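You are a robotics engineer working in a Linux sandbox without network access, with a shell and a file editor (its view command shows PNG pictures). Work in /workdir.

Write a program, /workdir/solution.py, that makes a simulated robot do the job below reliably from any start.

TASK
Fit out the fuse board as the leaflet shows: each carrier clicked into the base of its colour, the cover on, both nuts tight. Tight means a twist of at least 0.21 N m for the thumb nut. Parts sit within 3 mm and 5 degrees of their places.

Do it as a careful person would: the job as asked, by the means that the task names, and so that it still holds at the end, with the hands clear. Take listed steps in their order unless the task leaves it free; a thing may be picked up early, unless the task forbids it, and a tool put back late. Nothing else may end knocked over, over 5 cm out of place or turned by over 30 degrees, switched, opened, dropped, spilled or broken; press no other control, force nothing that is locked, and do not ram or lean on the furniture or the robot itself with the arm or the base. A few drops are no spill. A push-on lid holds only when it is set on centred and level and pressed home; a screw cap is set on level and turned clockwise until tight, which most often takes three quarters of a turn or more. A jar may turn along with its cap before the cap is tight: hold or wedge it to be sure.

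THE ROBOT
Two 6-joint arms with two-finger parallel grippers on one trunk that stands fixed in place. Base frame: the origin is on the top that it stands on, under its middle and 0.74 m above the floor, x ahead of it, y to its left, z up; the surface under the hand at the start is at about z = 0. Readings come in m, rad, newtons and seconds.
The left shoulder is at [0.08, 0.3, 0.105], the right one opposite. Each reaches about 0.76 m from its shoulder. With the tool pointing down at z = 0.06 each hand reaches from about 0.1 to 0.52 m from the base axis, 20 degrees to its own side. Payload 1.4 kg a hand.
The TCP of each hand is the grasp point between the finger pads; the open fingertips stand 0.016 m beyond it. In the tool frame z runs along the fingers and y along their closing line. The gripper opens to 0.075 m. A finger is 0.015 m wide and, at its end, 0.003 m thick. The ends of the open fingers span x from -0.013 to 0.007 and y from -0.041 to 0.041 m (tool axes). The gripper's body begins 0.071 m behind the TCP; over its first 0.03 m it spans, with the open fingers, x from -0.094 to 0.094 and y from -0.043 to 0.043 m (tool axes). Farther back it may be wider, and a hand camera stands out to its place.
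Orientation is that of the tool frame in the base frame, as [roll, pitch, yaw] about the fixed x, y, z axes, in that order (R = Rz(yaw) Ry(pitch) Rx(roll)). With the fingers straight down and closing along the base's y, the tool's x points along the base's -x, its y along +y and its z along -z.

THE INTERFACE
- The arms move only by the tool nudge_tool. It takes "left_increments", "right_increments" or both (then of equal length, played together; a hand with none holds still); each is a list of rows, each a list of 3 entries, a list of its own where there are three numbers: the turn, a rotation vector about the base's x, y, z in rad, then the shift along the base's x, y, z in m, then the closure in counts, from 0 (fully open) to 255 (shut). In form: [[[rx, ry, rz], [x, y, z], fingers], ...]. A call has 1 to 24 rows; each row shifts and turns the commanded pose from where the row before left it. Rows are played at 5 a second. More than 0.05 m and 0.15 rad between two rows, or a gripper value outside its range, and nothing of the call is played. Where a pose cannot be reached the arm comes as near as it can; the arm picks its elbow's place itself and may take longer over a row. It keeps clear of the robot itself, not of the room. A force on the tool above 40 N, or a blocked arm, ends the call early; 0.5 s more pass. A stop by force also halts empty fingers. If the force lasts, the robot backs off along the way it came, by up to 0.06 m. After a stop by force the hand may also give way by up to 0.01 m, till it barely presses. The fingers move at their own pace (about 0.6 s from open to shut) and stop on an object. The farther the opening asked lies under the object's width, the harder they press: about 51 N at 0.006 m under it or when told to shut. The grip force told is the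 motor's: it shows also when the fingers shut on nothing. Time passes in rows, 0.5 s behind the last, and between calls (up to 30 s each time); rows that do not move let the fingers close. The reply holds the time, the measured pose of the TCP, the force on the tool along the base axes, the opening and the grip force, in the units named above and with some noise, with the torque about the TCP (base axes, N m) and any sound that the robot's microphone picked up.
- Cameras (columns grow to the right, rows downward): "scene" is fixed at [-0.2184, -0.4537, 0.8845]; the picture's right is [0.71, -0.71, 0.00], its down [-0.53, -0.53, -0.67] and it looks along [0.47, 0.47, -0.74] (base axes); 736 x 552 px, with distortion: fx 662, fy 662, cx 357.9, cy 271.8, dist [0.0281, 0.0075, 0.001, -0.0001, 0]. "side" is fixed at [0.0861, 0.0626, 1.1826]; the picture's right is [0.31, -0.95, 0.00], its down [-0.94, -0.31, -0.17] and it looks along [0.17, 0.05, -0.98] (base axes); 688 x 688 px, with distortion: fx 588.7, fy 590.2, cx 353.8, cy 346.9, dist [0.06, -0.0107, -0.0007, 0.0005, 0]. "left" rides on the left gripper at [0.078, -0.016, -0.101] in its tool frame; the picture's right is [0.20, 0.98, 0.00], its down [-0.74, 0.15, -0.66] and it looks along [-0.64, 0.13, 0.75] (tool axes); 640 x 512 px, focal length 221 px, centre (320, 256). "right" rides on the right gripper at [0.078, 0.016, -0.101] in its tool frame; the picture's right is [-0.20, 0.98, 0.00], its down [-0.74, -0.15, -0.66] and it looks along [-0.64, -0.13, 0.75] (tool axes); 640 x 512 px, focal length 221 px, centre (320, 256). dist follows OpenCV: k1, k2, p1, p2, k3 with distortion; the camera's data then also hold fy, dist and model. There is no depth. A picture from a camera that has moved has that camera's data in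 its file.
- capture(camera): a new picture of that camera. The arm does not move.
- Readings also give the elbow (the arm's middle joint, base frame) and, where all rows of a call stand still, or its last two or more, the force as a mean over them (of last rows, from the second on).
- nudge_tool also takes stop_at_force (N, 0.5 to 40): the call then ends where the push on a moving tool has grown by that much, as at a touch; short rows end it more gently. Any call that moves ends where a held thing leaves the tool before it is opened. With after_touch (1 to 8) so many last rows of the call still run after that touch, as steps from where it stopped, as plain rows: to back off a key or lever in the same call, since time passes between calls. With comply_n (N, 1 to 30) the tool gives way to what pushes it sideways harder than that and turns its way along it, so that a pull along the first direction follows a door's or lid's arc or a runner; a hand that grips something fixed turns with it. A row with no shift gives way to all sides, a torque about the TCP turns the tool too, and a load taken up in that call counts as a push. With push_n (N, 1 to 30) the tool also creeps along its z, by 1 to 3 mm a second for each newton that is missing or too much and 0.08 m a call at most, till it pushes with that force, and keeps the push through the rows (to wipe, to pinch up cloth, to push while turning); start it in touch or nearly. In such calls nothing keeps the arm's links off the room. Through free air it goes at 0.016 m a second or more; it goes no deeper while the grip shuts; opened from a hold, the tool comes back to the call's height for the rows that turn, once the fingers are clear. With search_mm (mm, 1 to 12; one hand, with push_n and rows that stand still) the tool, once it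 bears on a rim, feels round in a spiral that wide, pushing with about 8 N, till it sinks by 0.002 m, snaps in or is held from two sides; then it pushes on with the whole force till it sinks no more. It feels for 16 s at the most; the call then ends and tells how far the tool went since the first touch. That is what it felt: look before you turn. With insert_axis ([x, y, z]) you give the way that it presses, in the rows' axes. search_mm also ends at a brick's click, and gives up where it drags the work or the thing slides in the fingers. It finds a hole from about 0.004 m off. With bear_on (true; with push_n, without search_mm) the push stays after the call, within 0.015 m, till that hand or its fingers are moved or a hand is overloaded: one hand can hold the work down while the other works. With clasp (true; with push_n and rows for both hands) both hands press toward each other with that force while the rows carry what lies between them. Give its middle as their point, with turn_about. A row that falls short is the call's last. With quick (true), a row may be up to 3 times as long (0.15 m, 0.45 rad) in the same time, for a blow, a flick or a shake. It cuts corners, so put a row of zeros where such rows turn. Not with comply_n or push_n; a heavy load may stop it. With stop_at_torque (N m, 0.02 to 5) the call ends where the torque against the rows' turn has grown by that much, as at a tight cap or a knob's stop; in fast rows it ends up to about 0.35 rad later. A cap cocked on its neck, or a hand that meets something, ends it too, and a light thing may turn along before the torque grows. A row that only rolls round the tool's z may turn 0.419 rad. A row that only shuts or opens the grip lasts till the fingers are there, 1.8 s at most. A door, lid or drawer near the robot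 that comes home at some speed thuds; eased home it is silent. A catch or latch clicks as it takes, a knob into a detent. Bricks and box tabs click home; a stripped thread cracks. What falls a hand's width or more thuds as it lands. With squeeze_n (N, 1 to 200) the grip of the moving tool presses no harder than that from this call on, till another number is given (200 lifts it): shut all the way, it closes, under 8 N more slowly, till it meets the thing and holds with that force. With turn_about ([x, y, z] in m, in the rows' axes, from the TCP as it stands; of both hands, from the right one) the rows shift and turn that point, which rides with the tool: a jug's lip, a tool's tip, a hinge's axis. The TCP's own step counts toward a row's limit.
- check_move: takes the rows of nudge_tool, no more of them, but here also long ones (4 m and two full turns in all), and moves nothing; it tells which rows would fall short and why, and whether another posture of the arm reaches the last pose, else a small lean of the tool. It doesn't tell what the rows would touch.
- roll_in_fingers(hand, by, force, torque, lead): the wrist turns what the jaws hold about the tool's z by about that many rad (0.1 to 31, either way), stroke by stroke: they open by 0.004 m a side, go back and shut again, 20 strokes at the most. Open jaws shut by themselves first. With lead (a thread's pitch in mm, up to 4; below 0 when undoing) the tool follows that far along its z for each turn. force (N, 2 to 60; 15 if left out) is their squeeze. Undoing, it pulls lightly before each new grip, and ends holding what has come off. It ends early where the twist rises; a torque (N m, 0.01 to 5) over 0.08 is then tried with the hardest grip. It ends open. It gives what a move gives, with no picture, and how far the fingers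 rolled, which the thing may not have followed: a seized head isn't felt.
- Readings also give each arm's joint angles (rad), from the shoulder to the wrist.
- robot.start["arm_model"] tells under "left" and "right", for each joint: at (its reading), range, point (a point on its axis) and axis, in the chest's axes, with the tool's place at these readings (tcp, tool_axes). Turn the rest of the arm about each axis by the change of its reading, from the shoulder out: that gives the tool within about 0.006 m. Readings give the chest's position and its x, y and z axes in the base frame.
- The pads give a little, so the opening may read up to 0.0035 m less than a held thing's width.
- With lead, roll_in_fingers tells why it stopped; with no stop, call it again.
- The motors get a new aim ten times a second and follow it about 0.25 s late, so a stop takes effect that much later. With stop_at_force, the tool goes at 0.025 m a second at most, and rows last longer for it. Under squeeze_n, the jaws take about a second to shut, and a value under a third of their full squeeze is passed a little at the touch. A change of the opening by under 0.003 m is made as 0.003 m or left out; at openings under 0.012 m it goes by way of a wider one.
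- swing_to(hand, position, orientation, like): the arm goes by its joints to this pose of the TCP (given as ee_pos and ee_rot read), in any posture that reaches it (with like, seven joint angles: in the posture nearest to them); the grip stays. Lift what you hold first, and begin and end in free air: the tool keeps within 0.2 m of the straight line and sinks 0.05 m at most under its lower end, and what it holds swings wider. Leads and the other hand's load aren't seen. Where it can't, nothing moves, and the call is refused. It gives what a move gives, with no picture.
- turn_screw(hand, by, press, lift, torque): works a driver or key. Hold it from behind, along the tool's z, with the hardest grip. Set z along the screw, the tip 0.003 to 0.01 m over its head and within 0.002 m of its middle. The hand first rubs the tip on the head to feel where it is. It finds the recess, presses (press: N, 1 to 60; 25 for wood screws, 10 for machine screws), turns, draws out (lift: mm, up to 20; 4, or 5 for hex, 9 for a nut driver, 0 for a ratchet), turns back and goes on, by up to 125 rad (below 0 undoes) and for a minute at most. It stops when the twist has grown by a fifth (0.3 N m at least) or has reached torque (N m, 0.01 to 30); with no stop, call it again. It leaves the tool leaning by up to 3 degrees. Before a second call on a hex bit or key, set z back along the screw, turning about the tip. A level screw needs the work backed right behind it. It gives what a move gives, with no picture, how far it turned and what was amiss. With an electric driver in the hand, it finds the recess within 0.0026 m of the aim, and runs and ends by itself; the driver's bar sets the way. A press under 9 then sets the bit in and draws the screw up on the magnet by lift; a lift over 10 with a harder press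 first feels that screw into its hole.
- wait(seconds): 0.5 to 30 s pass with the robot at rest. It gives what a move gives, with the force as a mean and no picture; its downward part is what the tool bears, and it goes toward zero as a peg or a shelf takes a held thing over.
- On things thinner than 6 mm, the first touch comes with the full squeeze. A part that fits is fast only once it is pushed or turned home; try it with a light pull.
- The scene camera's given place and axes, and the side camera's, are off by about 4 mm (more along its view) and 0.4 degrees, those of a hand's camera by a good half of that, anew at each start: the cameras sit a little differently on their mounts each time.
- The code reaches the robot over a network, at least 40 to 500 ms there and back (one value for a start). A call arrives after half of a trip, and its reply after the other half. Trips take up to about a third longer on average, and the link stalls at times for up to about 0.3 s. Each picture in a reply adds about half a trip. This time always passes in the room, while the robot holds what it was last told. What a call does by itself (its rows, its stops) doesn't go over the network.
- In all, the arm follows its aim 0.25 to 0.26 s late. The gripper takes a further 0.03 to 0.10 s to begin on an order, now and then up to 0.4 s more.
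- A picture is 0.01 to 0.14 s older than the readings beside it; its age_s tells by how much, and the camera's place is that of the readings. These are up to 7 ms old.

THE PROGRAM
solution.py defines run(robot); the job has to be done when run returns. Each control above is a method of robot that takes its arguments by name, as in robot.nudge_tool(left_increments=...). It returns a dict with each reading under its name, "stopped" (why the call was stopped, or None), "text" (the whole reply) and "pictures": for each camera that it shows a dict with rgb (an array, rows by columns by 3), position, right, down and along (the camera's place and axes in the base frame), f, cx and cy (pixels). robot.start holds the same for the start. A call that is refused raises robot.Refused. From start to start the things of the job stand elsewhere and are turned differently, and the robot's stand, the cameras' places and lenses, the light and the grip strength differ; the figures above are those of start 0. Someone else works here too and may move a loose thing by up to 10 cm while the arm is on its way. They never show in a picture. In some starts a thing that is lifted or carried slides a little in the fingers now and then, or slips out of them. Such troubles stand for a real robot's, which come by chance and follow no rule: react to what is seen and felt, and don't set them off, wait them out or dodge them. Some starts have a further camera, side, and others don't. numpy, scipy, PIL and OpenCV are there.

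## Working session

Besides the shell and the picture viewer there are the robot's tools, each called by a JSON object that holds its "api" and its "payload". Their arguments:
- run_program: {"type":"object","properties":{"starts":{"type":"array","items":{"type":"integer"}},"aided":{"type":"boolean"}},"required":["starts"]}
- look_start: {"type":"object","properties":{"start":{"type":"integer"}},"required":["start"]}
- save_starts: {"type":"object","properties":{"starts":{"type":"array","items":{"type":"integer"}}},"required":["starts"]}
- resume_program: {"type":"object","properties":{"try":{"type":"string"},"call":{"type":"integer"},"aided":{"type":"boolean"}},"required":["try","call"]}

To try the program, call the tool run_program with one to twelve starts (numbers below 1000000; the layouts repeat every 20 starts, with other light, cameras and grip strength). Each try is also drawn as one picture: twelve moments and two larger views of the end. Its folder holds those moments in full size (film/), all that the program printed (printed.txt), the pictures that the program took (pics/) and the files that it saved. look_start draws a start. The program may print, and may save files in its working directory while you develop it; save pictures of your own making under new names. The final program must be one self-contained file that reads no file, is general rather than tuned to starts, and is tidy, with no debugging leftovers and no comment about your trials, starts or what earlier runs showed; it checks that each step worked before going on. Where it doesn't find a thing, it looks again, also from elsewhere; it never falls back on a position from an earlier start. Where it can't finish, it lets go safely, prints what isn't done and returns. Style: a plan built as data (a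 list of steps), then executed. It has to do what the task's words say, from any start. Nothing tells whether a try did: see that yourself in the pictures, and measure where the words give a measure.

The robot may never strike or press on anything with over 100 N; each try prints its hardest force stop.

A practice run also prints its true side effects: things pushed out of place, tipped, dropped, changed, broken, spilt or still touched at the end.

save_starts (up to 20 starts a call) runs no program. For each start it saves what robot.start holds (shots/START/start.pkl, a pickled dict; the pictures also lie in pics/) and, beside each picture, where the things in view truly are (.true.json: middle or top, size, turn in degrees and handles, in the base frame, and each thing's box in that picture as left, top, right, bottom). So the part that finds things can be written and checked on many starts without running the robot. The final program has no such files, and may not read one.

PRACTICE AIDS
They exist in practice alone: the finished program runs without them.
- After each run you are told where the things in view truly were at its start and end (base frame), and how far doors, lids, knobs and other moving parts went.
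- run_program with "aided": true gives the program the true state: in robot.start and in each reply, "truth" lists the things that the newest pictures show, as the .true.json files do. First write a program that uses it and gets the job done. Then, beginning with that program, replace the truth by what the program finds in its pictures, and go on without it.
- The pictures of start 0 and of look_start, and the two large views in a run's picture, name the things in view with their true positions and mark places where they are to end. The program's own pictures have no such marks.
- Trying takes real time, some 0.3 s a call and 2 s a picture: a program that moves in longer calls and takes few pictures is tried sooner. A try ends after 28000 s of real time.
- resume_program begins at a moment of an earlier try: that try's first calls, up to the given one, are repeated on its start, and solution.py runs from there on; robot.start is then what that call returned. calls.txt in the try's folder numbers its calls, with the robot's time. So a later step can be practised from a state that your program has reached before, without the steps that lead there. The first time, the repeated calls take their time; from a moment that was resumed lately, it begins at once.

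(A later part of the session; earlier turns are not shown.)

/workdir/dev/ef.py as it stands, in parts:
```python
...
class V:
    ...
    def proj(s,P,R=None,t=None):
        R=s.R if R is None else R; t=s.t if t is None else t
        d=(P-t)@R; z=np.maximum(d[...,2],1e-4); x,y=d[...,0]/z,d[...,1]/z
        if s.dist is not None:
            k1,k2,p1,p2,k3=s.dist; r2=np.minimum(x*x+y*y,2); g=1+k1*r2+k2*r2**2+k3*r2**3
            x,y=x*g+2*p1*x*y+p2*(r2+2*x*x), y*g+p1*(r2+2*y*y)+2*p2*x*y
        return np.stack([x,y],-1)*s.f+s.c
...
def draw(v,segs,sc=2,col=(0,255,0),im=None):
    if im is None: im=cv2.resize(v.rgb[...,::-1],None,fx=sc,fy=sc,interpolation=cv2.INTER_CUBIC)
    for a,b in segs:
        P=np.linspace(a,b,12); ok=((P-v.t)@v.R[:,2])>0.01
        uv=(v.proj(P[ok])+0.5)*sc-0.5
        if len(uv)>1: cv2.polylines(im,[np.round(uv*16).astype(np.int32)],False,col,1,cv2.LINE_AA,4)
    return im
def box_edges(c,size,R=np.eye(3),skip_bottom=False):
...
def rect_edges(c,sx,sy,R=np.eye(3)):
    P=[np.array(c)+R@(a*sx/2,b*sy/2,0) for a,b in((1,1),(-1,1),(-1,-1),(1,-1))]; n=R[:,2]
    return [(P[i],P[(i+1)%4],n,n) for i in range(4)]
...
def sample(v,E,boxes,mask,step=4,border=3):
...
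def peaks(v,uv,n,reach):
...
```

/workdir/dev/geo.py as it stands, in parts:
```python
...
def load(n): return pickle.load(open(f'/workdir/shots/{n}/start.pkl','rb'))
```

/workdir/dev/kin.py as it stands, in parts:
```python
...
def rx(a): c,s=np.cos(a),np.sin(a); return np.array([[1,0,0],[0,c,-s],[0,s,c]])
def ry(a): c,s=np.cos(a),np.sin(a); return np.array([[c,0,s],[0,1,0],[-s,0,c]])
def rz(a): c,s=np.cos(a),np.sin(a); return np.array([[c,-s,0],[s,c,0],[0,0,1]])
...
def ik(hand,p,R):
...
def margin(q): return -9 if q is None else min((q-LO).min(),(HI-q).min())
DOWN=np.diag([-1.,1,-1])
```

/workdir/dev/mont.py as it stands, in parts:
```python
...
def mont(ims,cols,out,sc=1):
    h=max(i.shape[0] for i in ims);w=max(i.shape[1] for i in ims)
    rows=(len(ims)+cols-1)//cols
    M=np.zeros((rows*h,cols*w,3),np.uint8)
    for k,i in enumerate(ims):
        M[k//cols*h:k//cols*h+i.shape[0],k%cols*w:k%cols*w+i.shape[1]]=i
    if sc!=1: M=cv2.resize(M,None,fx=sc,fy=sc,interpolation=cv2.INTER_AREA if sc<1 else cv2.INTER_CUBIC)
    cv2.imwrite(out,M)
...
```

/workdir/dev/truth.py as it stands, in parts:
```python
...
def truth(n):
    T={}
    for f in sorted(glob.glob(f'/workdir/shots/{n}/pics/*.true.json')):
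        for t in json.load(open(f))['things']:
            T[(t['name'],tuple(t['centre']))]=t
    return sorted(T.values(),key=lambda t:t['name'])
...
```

View /workdir/dev/c.png

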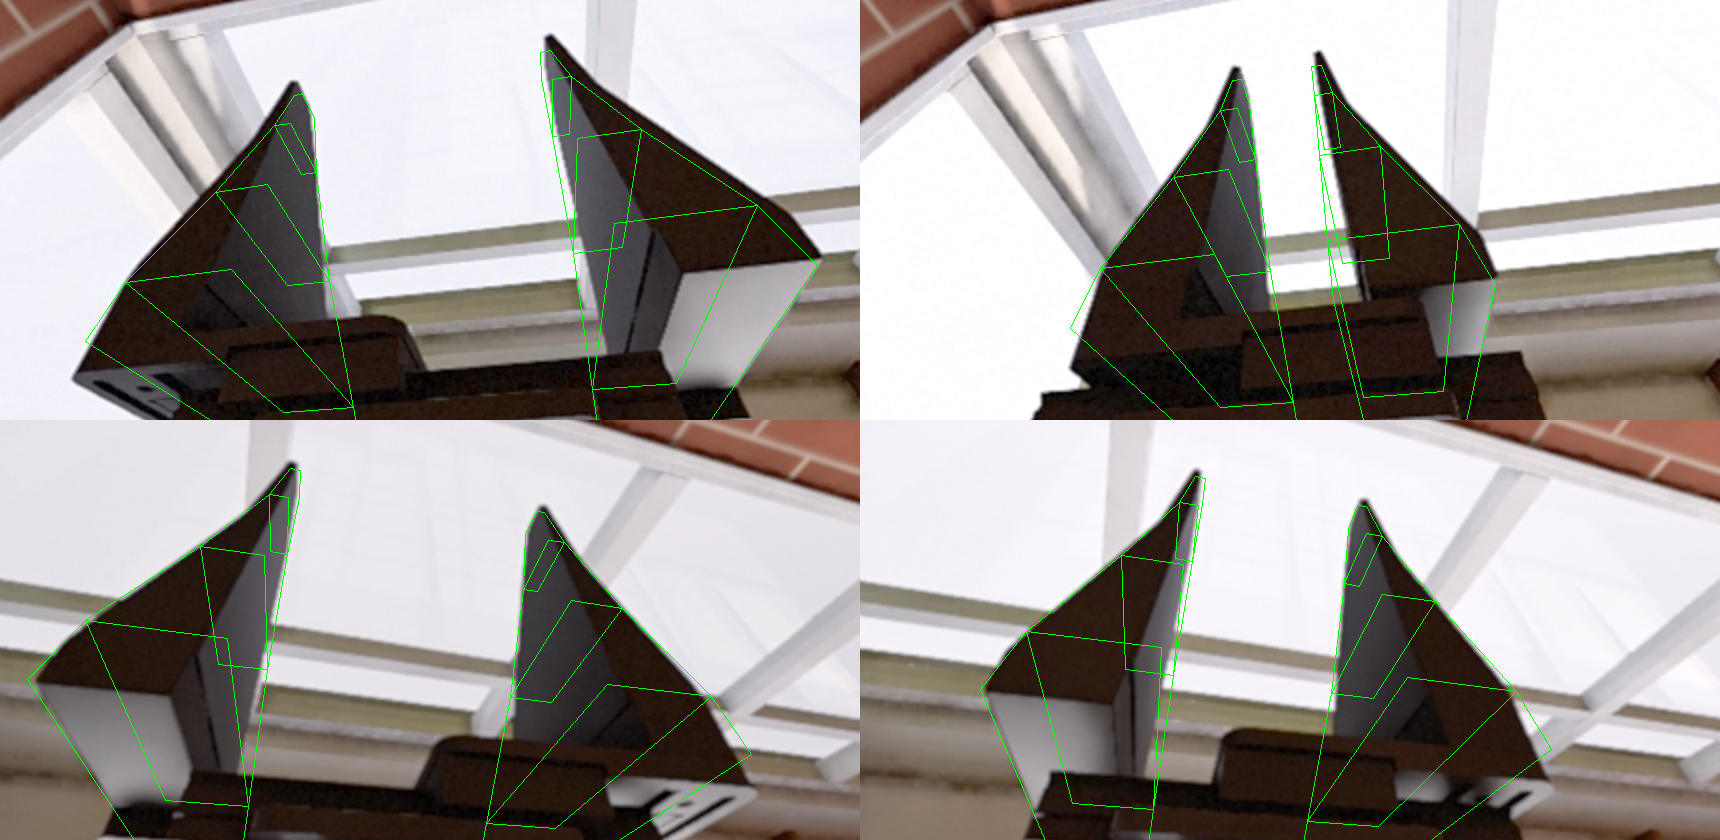

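```bash
cd /workdir
cd dev; python3 -c "
from kin import *
def tool(yaw,pitch,roll=0): return rz(np.radians(yaw))@ry(-np.radians(pitch))@rx(np.radians(roll))@DOWN
def ok(p,R):
    q=ik('right',np.array(p),R); return margin(q)>0.08 and q[2]>0.55
for z in (0.07,0.10,0.15):
  print('z',z,'min pitch (yaw 0), y=-.35..0.15')
  for x in (0.433,0.483,0.533):
    print('  ',x,[next((p for p in range(0,60,2) if ok((x,y,z),tool(0,p))),None) for y in np.arange(-.35,.16,.05)])
print('nut: yaw range at pitch 20/30/40, z=.125')
for x in (0.433,0.533):
  for y in (-.3,-.2,-.1,-.035,0.015):
    out=[]
    for p in (0,10,20,30,40):
        a=[w for w in range(-120,160,5) if ok((x,y,.125),tool(w,p))]; out.append((min(a),max(a)) if a else None)
    print(x,y,out)
"; sed -i 's/^SEC=.*/SEC=np.array([[.016,.007,-.006,.003],[0,.007,-.016,.005],[-.025,.007,-.040,.014],[-.05,.008,-.075,.024],[-.062,.008,-.092,.026]])/' fing.py
cat > cal5.py <<'E'
# measure studs, cover, nut, blades, slots by drawing on calibrated views
from ef import *; from mont import mont; import truth
ALL,G=pickle.load(open('cal2.pkl','rb'))
def best(n,P,k,cond=lambda v:True):
    vs,masks=ALL[n]; c=[]
    for v in vs:
        uv=v.proj(np.array(P)); d=(P-v.t)@v.R[:,2]
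        if v.q[0]>250 and v.q[2]>.8 and d>0 and 40<uv[0]<600 and 40<uv[1]<300 and not masks[v.cam][int(uv[1]),int(uv[0])] and cond(v): c.append((np.linalg.norm(P-v.t),len(c),v))
    return [v for _,_,v in sorted(c)[:k]]
def plane(v,c,a,b,w,h,res):
    A,B=np.meshgrid(np.arange(-w/2,w/2,res),np.arange(h/2,-h/2,-res)); uv=v.proj(np.array(c)+A[...,None]*np.array(a)+B[...,None]*np.array(b)).astype(np.float32)
    im=cv2.remap(v.rgb,uv[...,0],uv[...,1],cv2.INTER_CUBIC)[...,::-1].copy(); im=(255*(im/255.)**.8).astype(np.uint8)
    for k in np.arange(-20,21):
        x=int(round((k*.01+w/2)/res)); y=int(round((h/2-k*.01)/res)); L=14 if k else 40
        cv2.line(im,(x,0),(x,L),(0,255,0)); cv2.line(im,(0,y),(L,y),(0,255,0))
    return im
if __name__=='__main__':
  ims=[]
  B=np.array([0.375+.1078,0.05,0])
  for v in best(0,B+(0,.135,.1),3):
    P=B+(0,.135,.08); d=P-v.t; a=np.cross(d,(0,0,1)); a/=np.linalg.norm(a); ims.append(plane(v,P,a,(0,0,1),.08,.08,.0002))
  T=truth.truth(0)
  t=[t for t in T if t['centre'][:2]==[0.317,0.031]][0]; R=rz(np.radians(t['yaw'])); P=np.array(t['centre'])+(0,0,.012)
  for v in best(0,P,2): ims.append(plane(v,P,R[:,0],R[:,1],.08,.08,.0002))
  t=[t for t in T if t['centre'][:2]==[0.313,-0.052]][0]; R=rz(np.radians(t['yaw'])); P=np.array(t['centre'])+(0,0,.005)
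  for v in best(0,P,3): ims.append(plane(v,P,R[:,0],R[:,1],.08,.08,.0002))
  mont(ims,4,'c.png')
E
python3 cal5.py
```

```text
z 0.07 min pitch (yaw 0), y=-.35..0.15
   0.433 [0, 0, 0, 0, 0, 0, 4, 10, 20, 32, 46]
   0.483 [2, 0, 2, 2, 4, 8, 14, 20, 30, 42, 54]
   0.533 [10, 8, 10, 10, 14, 18, 24, 32, 40, 50, None]
z 0.1 min pitch (yaw 0), y=-.35..0.15
   0.433 [0, 0, 0, 0, 2, 4, 8, 14, 24, 36, 50]
   0.483 [6, 4, 6, 6, 8, 12, 16, 24, 34, 44, 58]
   0.533 [12, 12, 12, 14, 18, 22, 28, 34, 44, 54, None]
z 0.15 min pitch (yaw 0), y=-.35..0.15
   0.433 [8, 6, 8, 8, 10, 14, 18, 24, 32, 44, 58]
   0.483 [12, 12, 12, 14, 16, 20, 24, 32, 42, 52, None]
   0.533 [20, 18, 20, 22, 24, 28, 34, 42, 50, None, None]
nut: yaw range at pitch 20/30/40, z=.125
0.433 -0.3 [(-115, 115), (-100, 100), (-90, 90), (-85, 85), (-80, 80)]
0.433 -0.2 [(-100, 130), (-80, 110), (-70, 100), (-70, 100), (-65, 95)]
0.433 -0.1 [None, (-30, 90), (-50, 105), (-50, 105), (-50, 105)]
0.433 -0.035 [None, None, (-25, 95), (-35, 105), (-40, 110)]
0.433 0.015 [None, None, (0, 80), (-20, 100), (-30, 110)]
0.533 -0.3 [None, None, (-50, 50), (-65, 65), (-70, 70)]
0.533 -0.2 [None, None, (-30, 55), (-50, 75), (-55, 80)]
0.533 -0.1 [None, None, None, (-25, 70), (-40, 85)]
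0.533 -0.035 [None, None, None, (15, 45), (-20, 75)]
0.533 0.015 [None, None, None, None, (0, 65)]
```

View /workdir/dev/c.png

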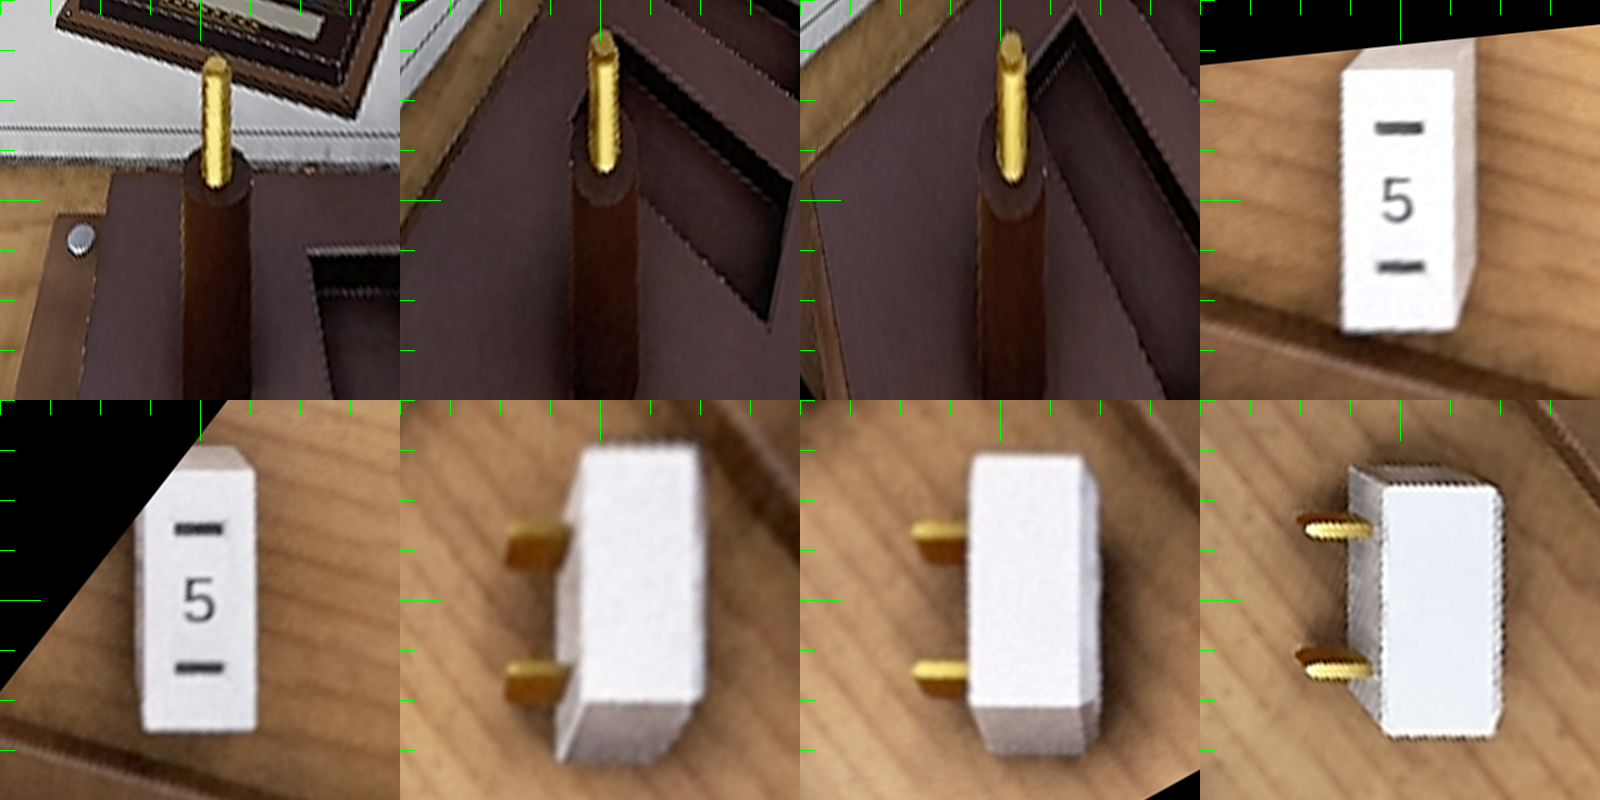

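```bash
cd /workdir/dev; cat > cal6.py <<'E'
from cal5 import *
ims=[]
for n in (16,0):
    t=[t for t in truth.truth(n) if t['name']=='fuse cover'][0]; R=rz(np.radians(t['yaw'])); P=np.array(t['centre']); P[2]=0.048
    for v in best(n,P,2): ims.append(plane(v,P,R[:,0],R[:,1],.34,.12,.0004))
nuts=[]
for n in (0,4,16):
  for t in [t for t in truth.truth(n) if t['name']=='thumb nut']:
    P=np.array(t['centre'])+(0,0,.008)
    for v in best(n,P,2): nuts.append(plane(v,P,(1,0,0),(0,1,0),.056,.056,.0002))
mont(nuts,6,'c2.png'); mont(ims,2,'c1.png')
a,b=cv2.imread('c1.png'),cv2.imread('c2.png'); M=np.zeros((a.shape[0]+b.shape[0],max(a.shape[1],b.shape[1]),3),np.uint8); M[:a.shape[0],:a.shape[1]]=a; M[a.shape[0]:,:b.shape[1]]=b; cv2.imwrite('c.png',M)
E
python3 cal6.py
```

```text
(no output)
```

View /workdir/dev/c.png

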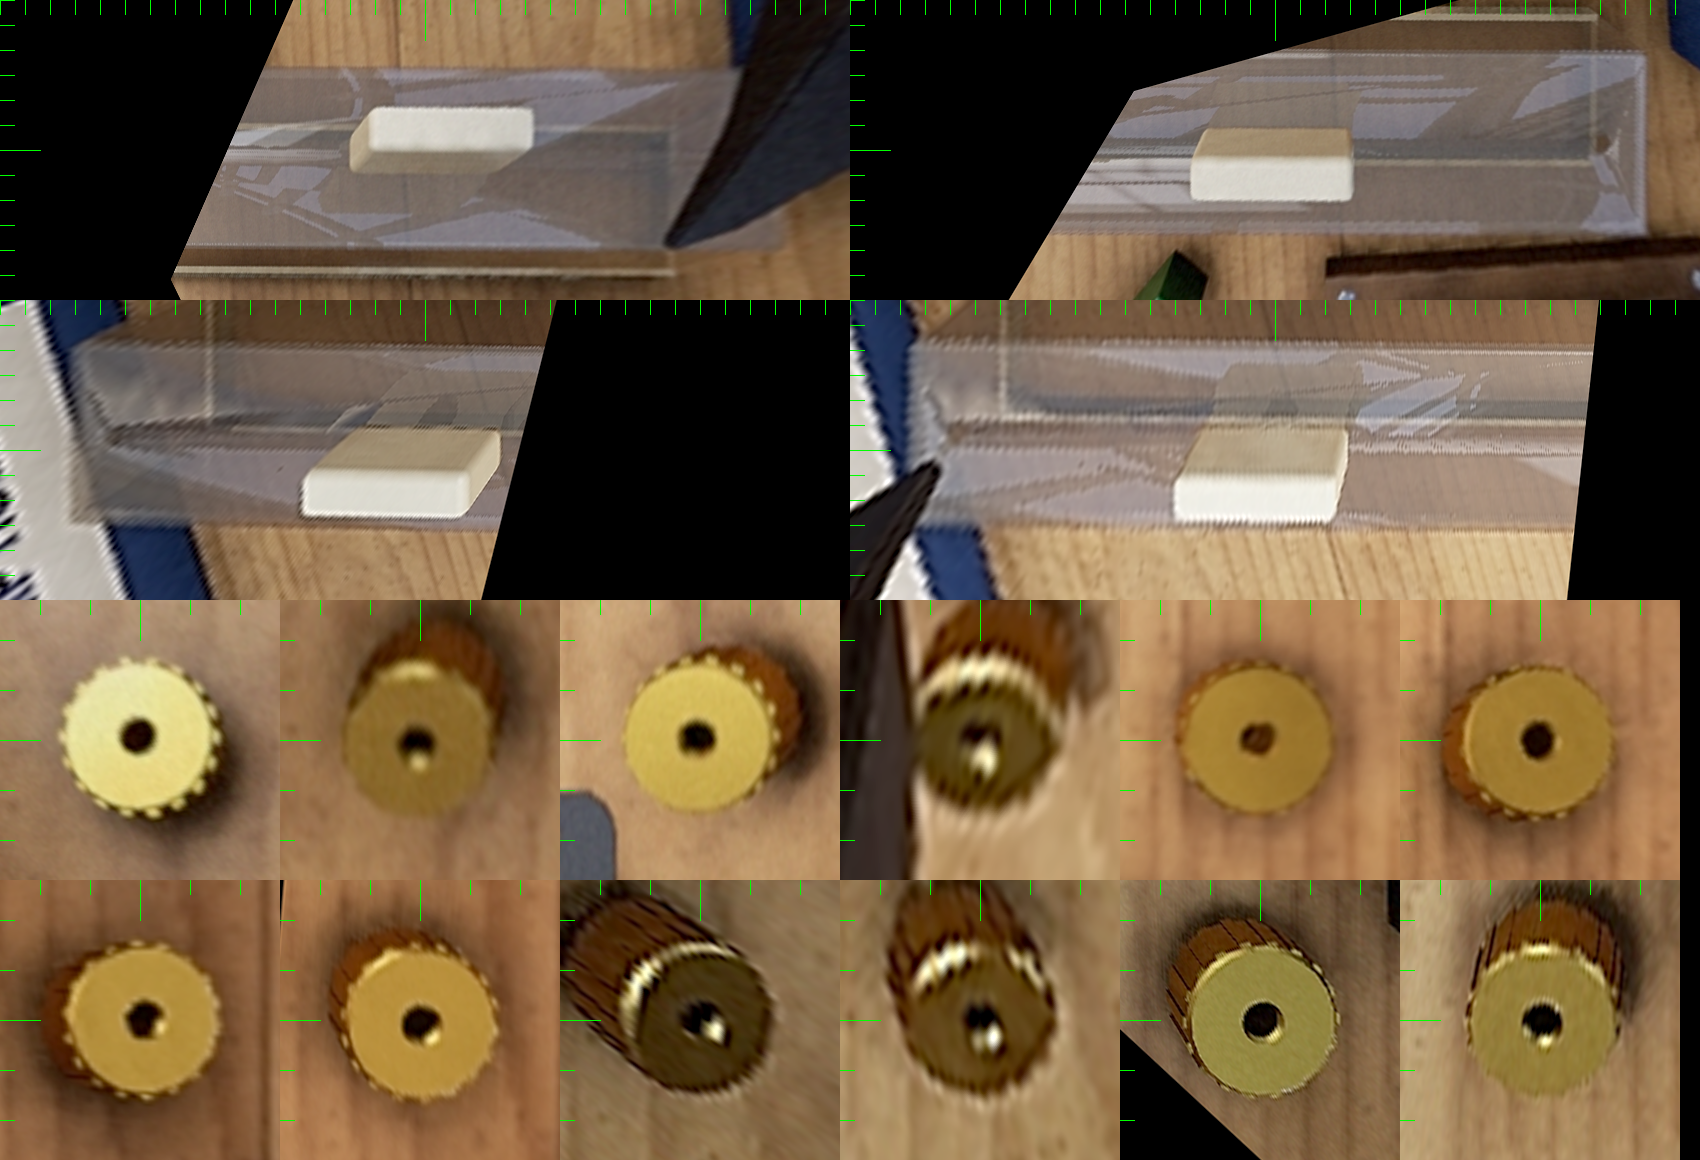

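```bash
cd /workdir/dev; cat > cal7.py <<'E'
from ef import *; import truth; from mont import mont
ALL,G=pickle.load(open('cal2.pkl','rb'))
VS=[(n,v) for n,(vs,m) in ALL.items() for v in vs if v.q[0]>250 and v.q[2]>.8]
def fitp(fn,p,near,reaches=(4,3,2,2),dmax=0.25):
    keys=list(p); x=np.array([p[k] for k in keys],float)
    for reach in reaches:
        obs=[]
        for n,v in VS:
            if min(np.linalg.norm(v.t-c) for c in near(n))>dmax: continue
            E,bx=fn(dict(zip(keys,x)),n,v); E=np.array(E); v.img=v.rgb.astype(np.float32)
            try:
                I,U,P,uv,nn=sample(v,E,bx,ALL[n][1][v.cam],2); off,g=peaks(v,uv,nn,reach)
            except Exception: continue
            finally: v.img=None
            ok=g>0.12
            if ok.sum(): obs.append((n,v,I[ok],U[ok],(uv+nn*off[:,None])[ok],nn[ok]))
        def f(x):
            r=[]
            for n,v,I,U,q,nn in obs:
                E=np.array(fn(dict(zip(keys,x)),n,v)[0]); r.append(((v.proj(E[I,0]+(E[I,1]-E[I,0])*U[:,None])-q)*nn).sum(1))
            return np.concatenate(r)
        r=least_squares(f,x,loss='cauchy',f_scale=reach/4,x_scale=1e-3,diff_step=None,max_nfev=8); x=r.x
    print({k:round(float(a)*1e3,2) for k,a in zip(keys,x)},len(obs),np.median(np.abs(r.fun)).round(2))
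TR={n:truth.truth(n) for n in ALL}
def BB(n): H=[t for t in TR[n] if t['name']=='carrier holder'][0]['centre']; return np.array([H[0]+.11+G[f'Bx{n}'],H[1]+.285+G[f'By{n}'],0])
def cyl(c,r,z0,z1,v):
    d=v.t-c; d[2]=0; d/=np.linalg.norm(d); a=np.cross(d,(0,0,1)); return [(c+s*r*a+(0,0,z0),c+s*r*a+(0,0,z1),d,d) for s in(1,-1)]
def circ(c,r,N=12,half=None):
    a=np.arange(N+1)*2*np.pi/N; P=c+r/np.cos(np.pi/N)**.67*np.stack([np.cos(a),np.sin(a),0*a],1); z=np.array([0,0,1.]); return [(P[i],P[i+1],z,z) for i in range(N)]
def studs(p,n,v):
    E=[]
    for s in(1,-1):
        c=BB(n)+(p['x'],s*p['y'],0); E+=cyl(c,p['r'],.091,.104,v)+cyl(c,p['R'],.048,.08,v)
        d=v.t-c; d[2]=0; d/=np.linalg.norm(d); a=np.cross(d,(0,0,1)); e=c-d*.0024+(0,0,p['top']); E.append((e-a*.0015,e+a*.0015,d,d))
        e=c+d*.0028+(0,0,p['post']); E.append((e-a*.0015,e+a*.0015,d,d))
    return E,[]
fitp(studs,dict(x=0,y=.132,r=.003,R=.007,top=.107,post=.0865),lambda n:[BB(n)+(0,s*.132,.1) for s in(1,-1)],dmax=.22)
def rest(p,n,v):
    B=BB(n); E=rect_edges(B+((p['q0']+p['q1'])/2,0,p['qz']),p['q1']-p['q0'],2*p['qy'])+box_edges(B+(p['bx'],0,(.0416+p['bz'])/2),(p['bw'],p['bl'],p['bz']-.0416))
    for i in range(6): E+=rect_edges(B+(0,(i-2.5)*.039,p['floor']),.0526,.0228)[:1]+rect_edges(B+(0,(i-2.5)*.039,p['floor']),.0526,.0228)[3:]
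    return E[:16]+E[17::2],[(B+(-.0275,0,.015),(.15,.32,.03),np.eye(3)),(B+(-.065,0,.02),(.075,.32,.0432),np.eye(3))]
fitp(rest,dict(q0=-.12,q1=.062,qy=.178,qz=.016,bx=-.0895,bw=.01,bl=.12,bz=.049,floor=.032),lambda n:[BB(n)],(6,4,3,2,2))
def CV(n): t=[t for t in TR[n] if t['name']=='fuse cover'][0]; return np.array(t['centre'][:2]+[0]),np.radians(t['yaw'])
def cover(p,n,v):
    c,a=CV(n); c=c+(p[f'x{n}'],p[f'y{n}'],0); R=rz(a+p[f'a{n}']*10)
    hb=(c+(0,0,(p['lid']+p['hz'])/2),(p['hl'],p['hw'],p['hz']-p['lid']),R)
    return box_edges(*hb)+rect_edges(c+(0,0,p['lid']),p['l'],p['w'],R)+rect_edges(c+(0,0,.0),p['rl'],p['rw'],R)+circ(c+R@(p['hy'],0,p['lid']),p['hr'],6)+circ(c+R@(-p['hy'],0,p['lid']),p['hr'],6),[hb]
fitp(cover,dict(lid=.048,hz=.064,hl=.06,hw=.016,l=.296,w=.07,rl=.3,rw=.074,hy=.132,hr=.004,**{f'{a}{n}':0 for a in 'xya' for n in ALL}),lambda n:[CV(n)[0]],dmax=.35)
def CA(n): return [(np.array(t['centre'])+(G[f'x{n}_{i}'],G[f'y{n}_{i}'],0),rz(np.radians(t['yaw'])+20*G[f'r{n}_{i}'])) for i,t in enumerate(TR[n]) if t['name']=='fuse carrier']
def carr(p,n,v):
    E=[]
    for c,R in CA(n):
        if np.linalg.norm(c-v.t)>.2: continue
        pr=np.array([(p['b'],-.011),(p['t']-p['ch'],-.011),(p['t'],-.011+p['cw']),(p['t'],.011-p['cw']),(p['t']-p['ch'],.011),(p['b'],.011)])
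        N=[np.array([(b-a)[1],0,-(b-a)[0]]) for a,b in zip(pr,np.roll(pr,-1,0))]
        for k in range(6):
            a,b=pr[k],pr[(k+1)%6]; E.append((c+R@(a[0],-.024,a[1]),c+R@(a[0],.024,a[1]),R@N[k],R@N[k-1]))
            for s in(1,-1): E.append((c+R@(a[0],s*p['l']/2,a[1]),c+R@(b[0],s*p['l']/2,b[1]),R@N[k],R[:,1]*s))
    return E,[]
fitp(carr,dict(b=-.005,t=.0185,ch=.002,cw=.002,l=.048),lambda n:[c for c,R in CA(n)],dmax=.2)
E
time python3 cal7.py
```

```text
{'x': 0.75, 'y': 131.84, 'r': 2.86, 'R': 6.68, 'top': 106.22, 'post': 86.5} 25 0.33Traceback (most recent call last):
  File "/workdir/dev/cal7.py", line 42, in <module>
    fitp(rest,dict(q0=-.12,q1=.062,qy=.178,qz=.016,bx=-.0895,bw=.01,bl=.12,bz=.049,floor=.032),lambda n:[BB(n)],(6,4,3,2,2))
    ~~~~^^^^^^^^^^^^^^^^^^^^^^^^^^^^^^^^^^^^^^^^^^^^^^^^^^^^^^^^^^^^^^^^^^^^^^^^^^^^^^^^^^^^^^^^^^^^^^^^^^^^^^^^^^^^^^^^^^^^
  File "/workdir/dev/cal7.py", line 22, in fitp
    r=least_squares(f,x,loss='cauchy',f_scale=reach/4,x_scale=1e-3,diff_step=None,max_nfev=8); x=r.x
    return func(*args, **kwargs)
    vector_fun = VectorFunction(
        fun_wrapped,
    ...<6 lines>...
        workers=workers
    )
    self._update_fun()
    ~~~~~~~~~~~~~~~~^^
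    self.f = self.fun_wrapped(xp_copy(self.x))
             ~~~~~~~~~~~~~~~~^^^^^^^^^^^^^^^^^
    return np.atleast_1d(self.fun(x))
                         ~~~~~~~~^^^
    return self.f(x, *self.args, **self.kwargs)
           ~~~~~~^^^^^^^^^^^^^^^^^^^^^^^^^^^^^^
  File "/workdir/dev/cal7.py", line 21, in f
    return np.concatenate(r)
           ~~~~~~~~~~~~~~^^^
ValueError: need at least one array to concatenate

real	0m1.098s
user	0m1.122s
sys	0m0.164s
```

```bash
cd /workdir/dev; sed -i 's/except Exception: continue/except cv2.error: continue/' cal7.py; sed -i 's/^fitp(studs/#fitp(studs/' cal7.py; time python3 cal7.py 2>&1 | tail -5
```

```text
           ~~~~~~^^^^^^^^^^^^^^^^^^^^^^^^^^^^^^
  File "/workdir/dev/cal7.py", line 21, in f
    return np.concatenate(r)
           ~~~~~~~~~~~~~~^^^
ValueError: need at least one array to concatenate
real	0m0.460s
user	0m0.492s
sys	0m0.165s
```

```bash
cd /workdir/dev; sed -i 's/return np.concatenate(r)/return np.concatenate(r+[(x-x0)*200])/; s/x=np.array(\[p\[k\] for k in keys\],float)/x=np.array([p[k] for k in keys],float); x0=x.copy()/' cal7.py; time python3 cal7.py 2>&1 | tail -5
```

```text
{'q0': -120.0, 'q1': 62.0, 'qy': 178.0, 'qz': 16.0, 'bx': -89.5, 'bw': 10.0, 'bl': 120.0, 'bz': 49.0, 'floor': 32.0} 0 0.0
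{'lid': 43.6, 'hz': 61.69, 'hl': 58.51, 'hw': 15.52, 'l': 296.72, 'w': 73.46, 'rl': 302.67, 'rw': 74.15, 'hy': 133.27, 'hr': 4.19, 'x0': 2.56, 'x4': -0.0, 'x16': 1.43, 'y0': -0.51, 'y4': 0.0, 'y16': -0.25, 'a0': -1.05, 'a4': 0.0, 'a16': -0.48} 31 0.54
{'b': -4.93, 't': 18.63, 'ch': 3.02, 'cw': 3.44, 'l': 47.95} 5 0.37
real	0m5.339s
user	0m8.162s
sys	0m0.148s
```

```bash
cd /workdir/dev; sed -i 's/(6,4,3,2,2))$/(8,6,4,3,2,2),dmax=.32)/; s/^fitp(cover/#fitp(cover/; s/^fitp(carr/#fitp(carr/' cal7.py; time python3 cal7.py 2>&1 | tail -5
```

```text
{'q0': -122.29, 'q1': 82.73, 'qy': 179.31, 'qz': 11.51, 'bx': -85.92, 'bw': 12.42, 'bl': 118.27, 'bz': 41.81, 'floor': 40.62} 29 0.37
real	0m4.851s
user	0m8.014s
sys	0m0.157s
```

```bash
cd /workdir/dev; cat > cal8.py <<'E'
from cal5 import *
B=np.array([0.375+.108,0.05,0]); ims=[]
E=rect_edges(B+(-.0275,0,.012),.18,.352)+box_edges(B+(-.0875,0,.0456),(.01,.12,.008))+rect_edges(B+(-.0275,0,.012),.15,.32)
for i in range(6): E+=rect_edges(B+(0,(i-2.5)*.039,.0316),.0526,.0228)
E+=box_edges((0.668,0.072,0.133),(.1,.42,.266))
for v in best(0,B+(-.05,.1,.04),1)+best(0,B+(-.08,-.1,.04),1):
    im=cv2.resize((255*(v.rgb[...,::-1]/255.)**.7).astype(np.uint8),None,fx=2.5,fy=2.5,interpolation=cv2.INTER_CUBIC)
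    ims.append(draw(v,[e[:2] for e in E],2.5,im=im)[:650])
mont(ims,1,'c.png')
import glob
L=pickle.load(open('../runs/003_start0/log.pkl','rb'))
print({json.dumps({k:t[k] for k in t if k!='box'}) for l in L for t in l[2].get('truth',[]) if t['name'] not in('fuse base','fuse carrier','thumb nut','carrier holder','fuse cover')})
E
python3 cal8.py
```

```text
{'{"name": "lamp holders carton", "centre": [0.635, 0.49, 0.045], "size": [0.33, 0.2, 0.09], "yaw": -89.0, "tilt": 0, "foot_top_z": [0.0, 0.09]}', '{"name": "leaflet", "centre": [0.668, 0.072, 0.133], "size": [0.42, 0.193, 0.265], "yaw": -91.0, "tilt": 0, "foot_top_z": [0.0, 0.265]}'}
```

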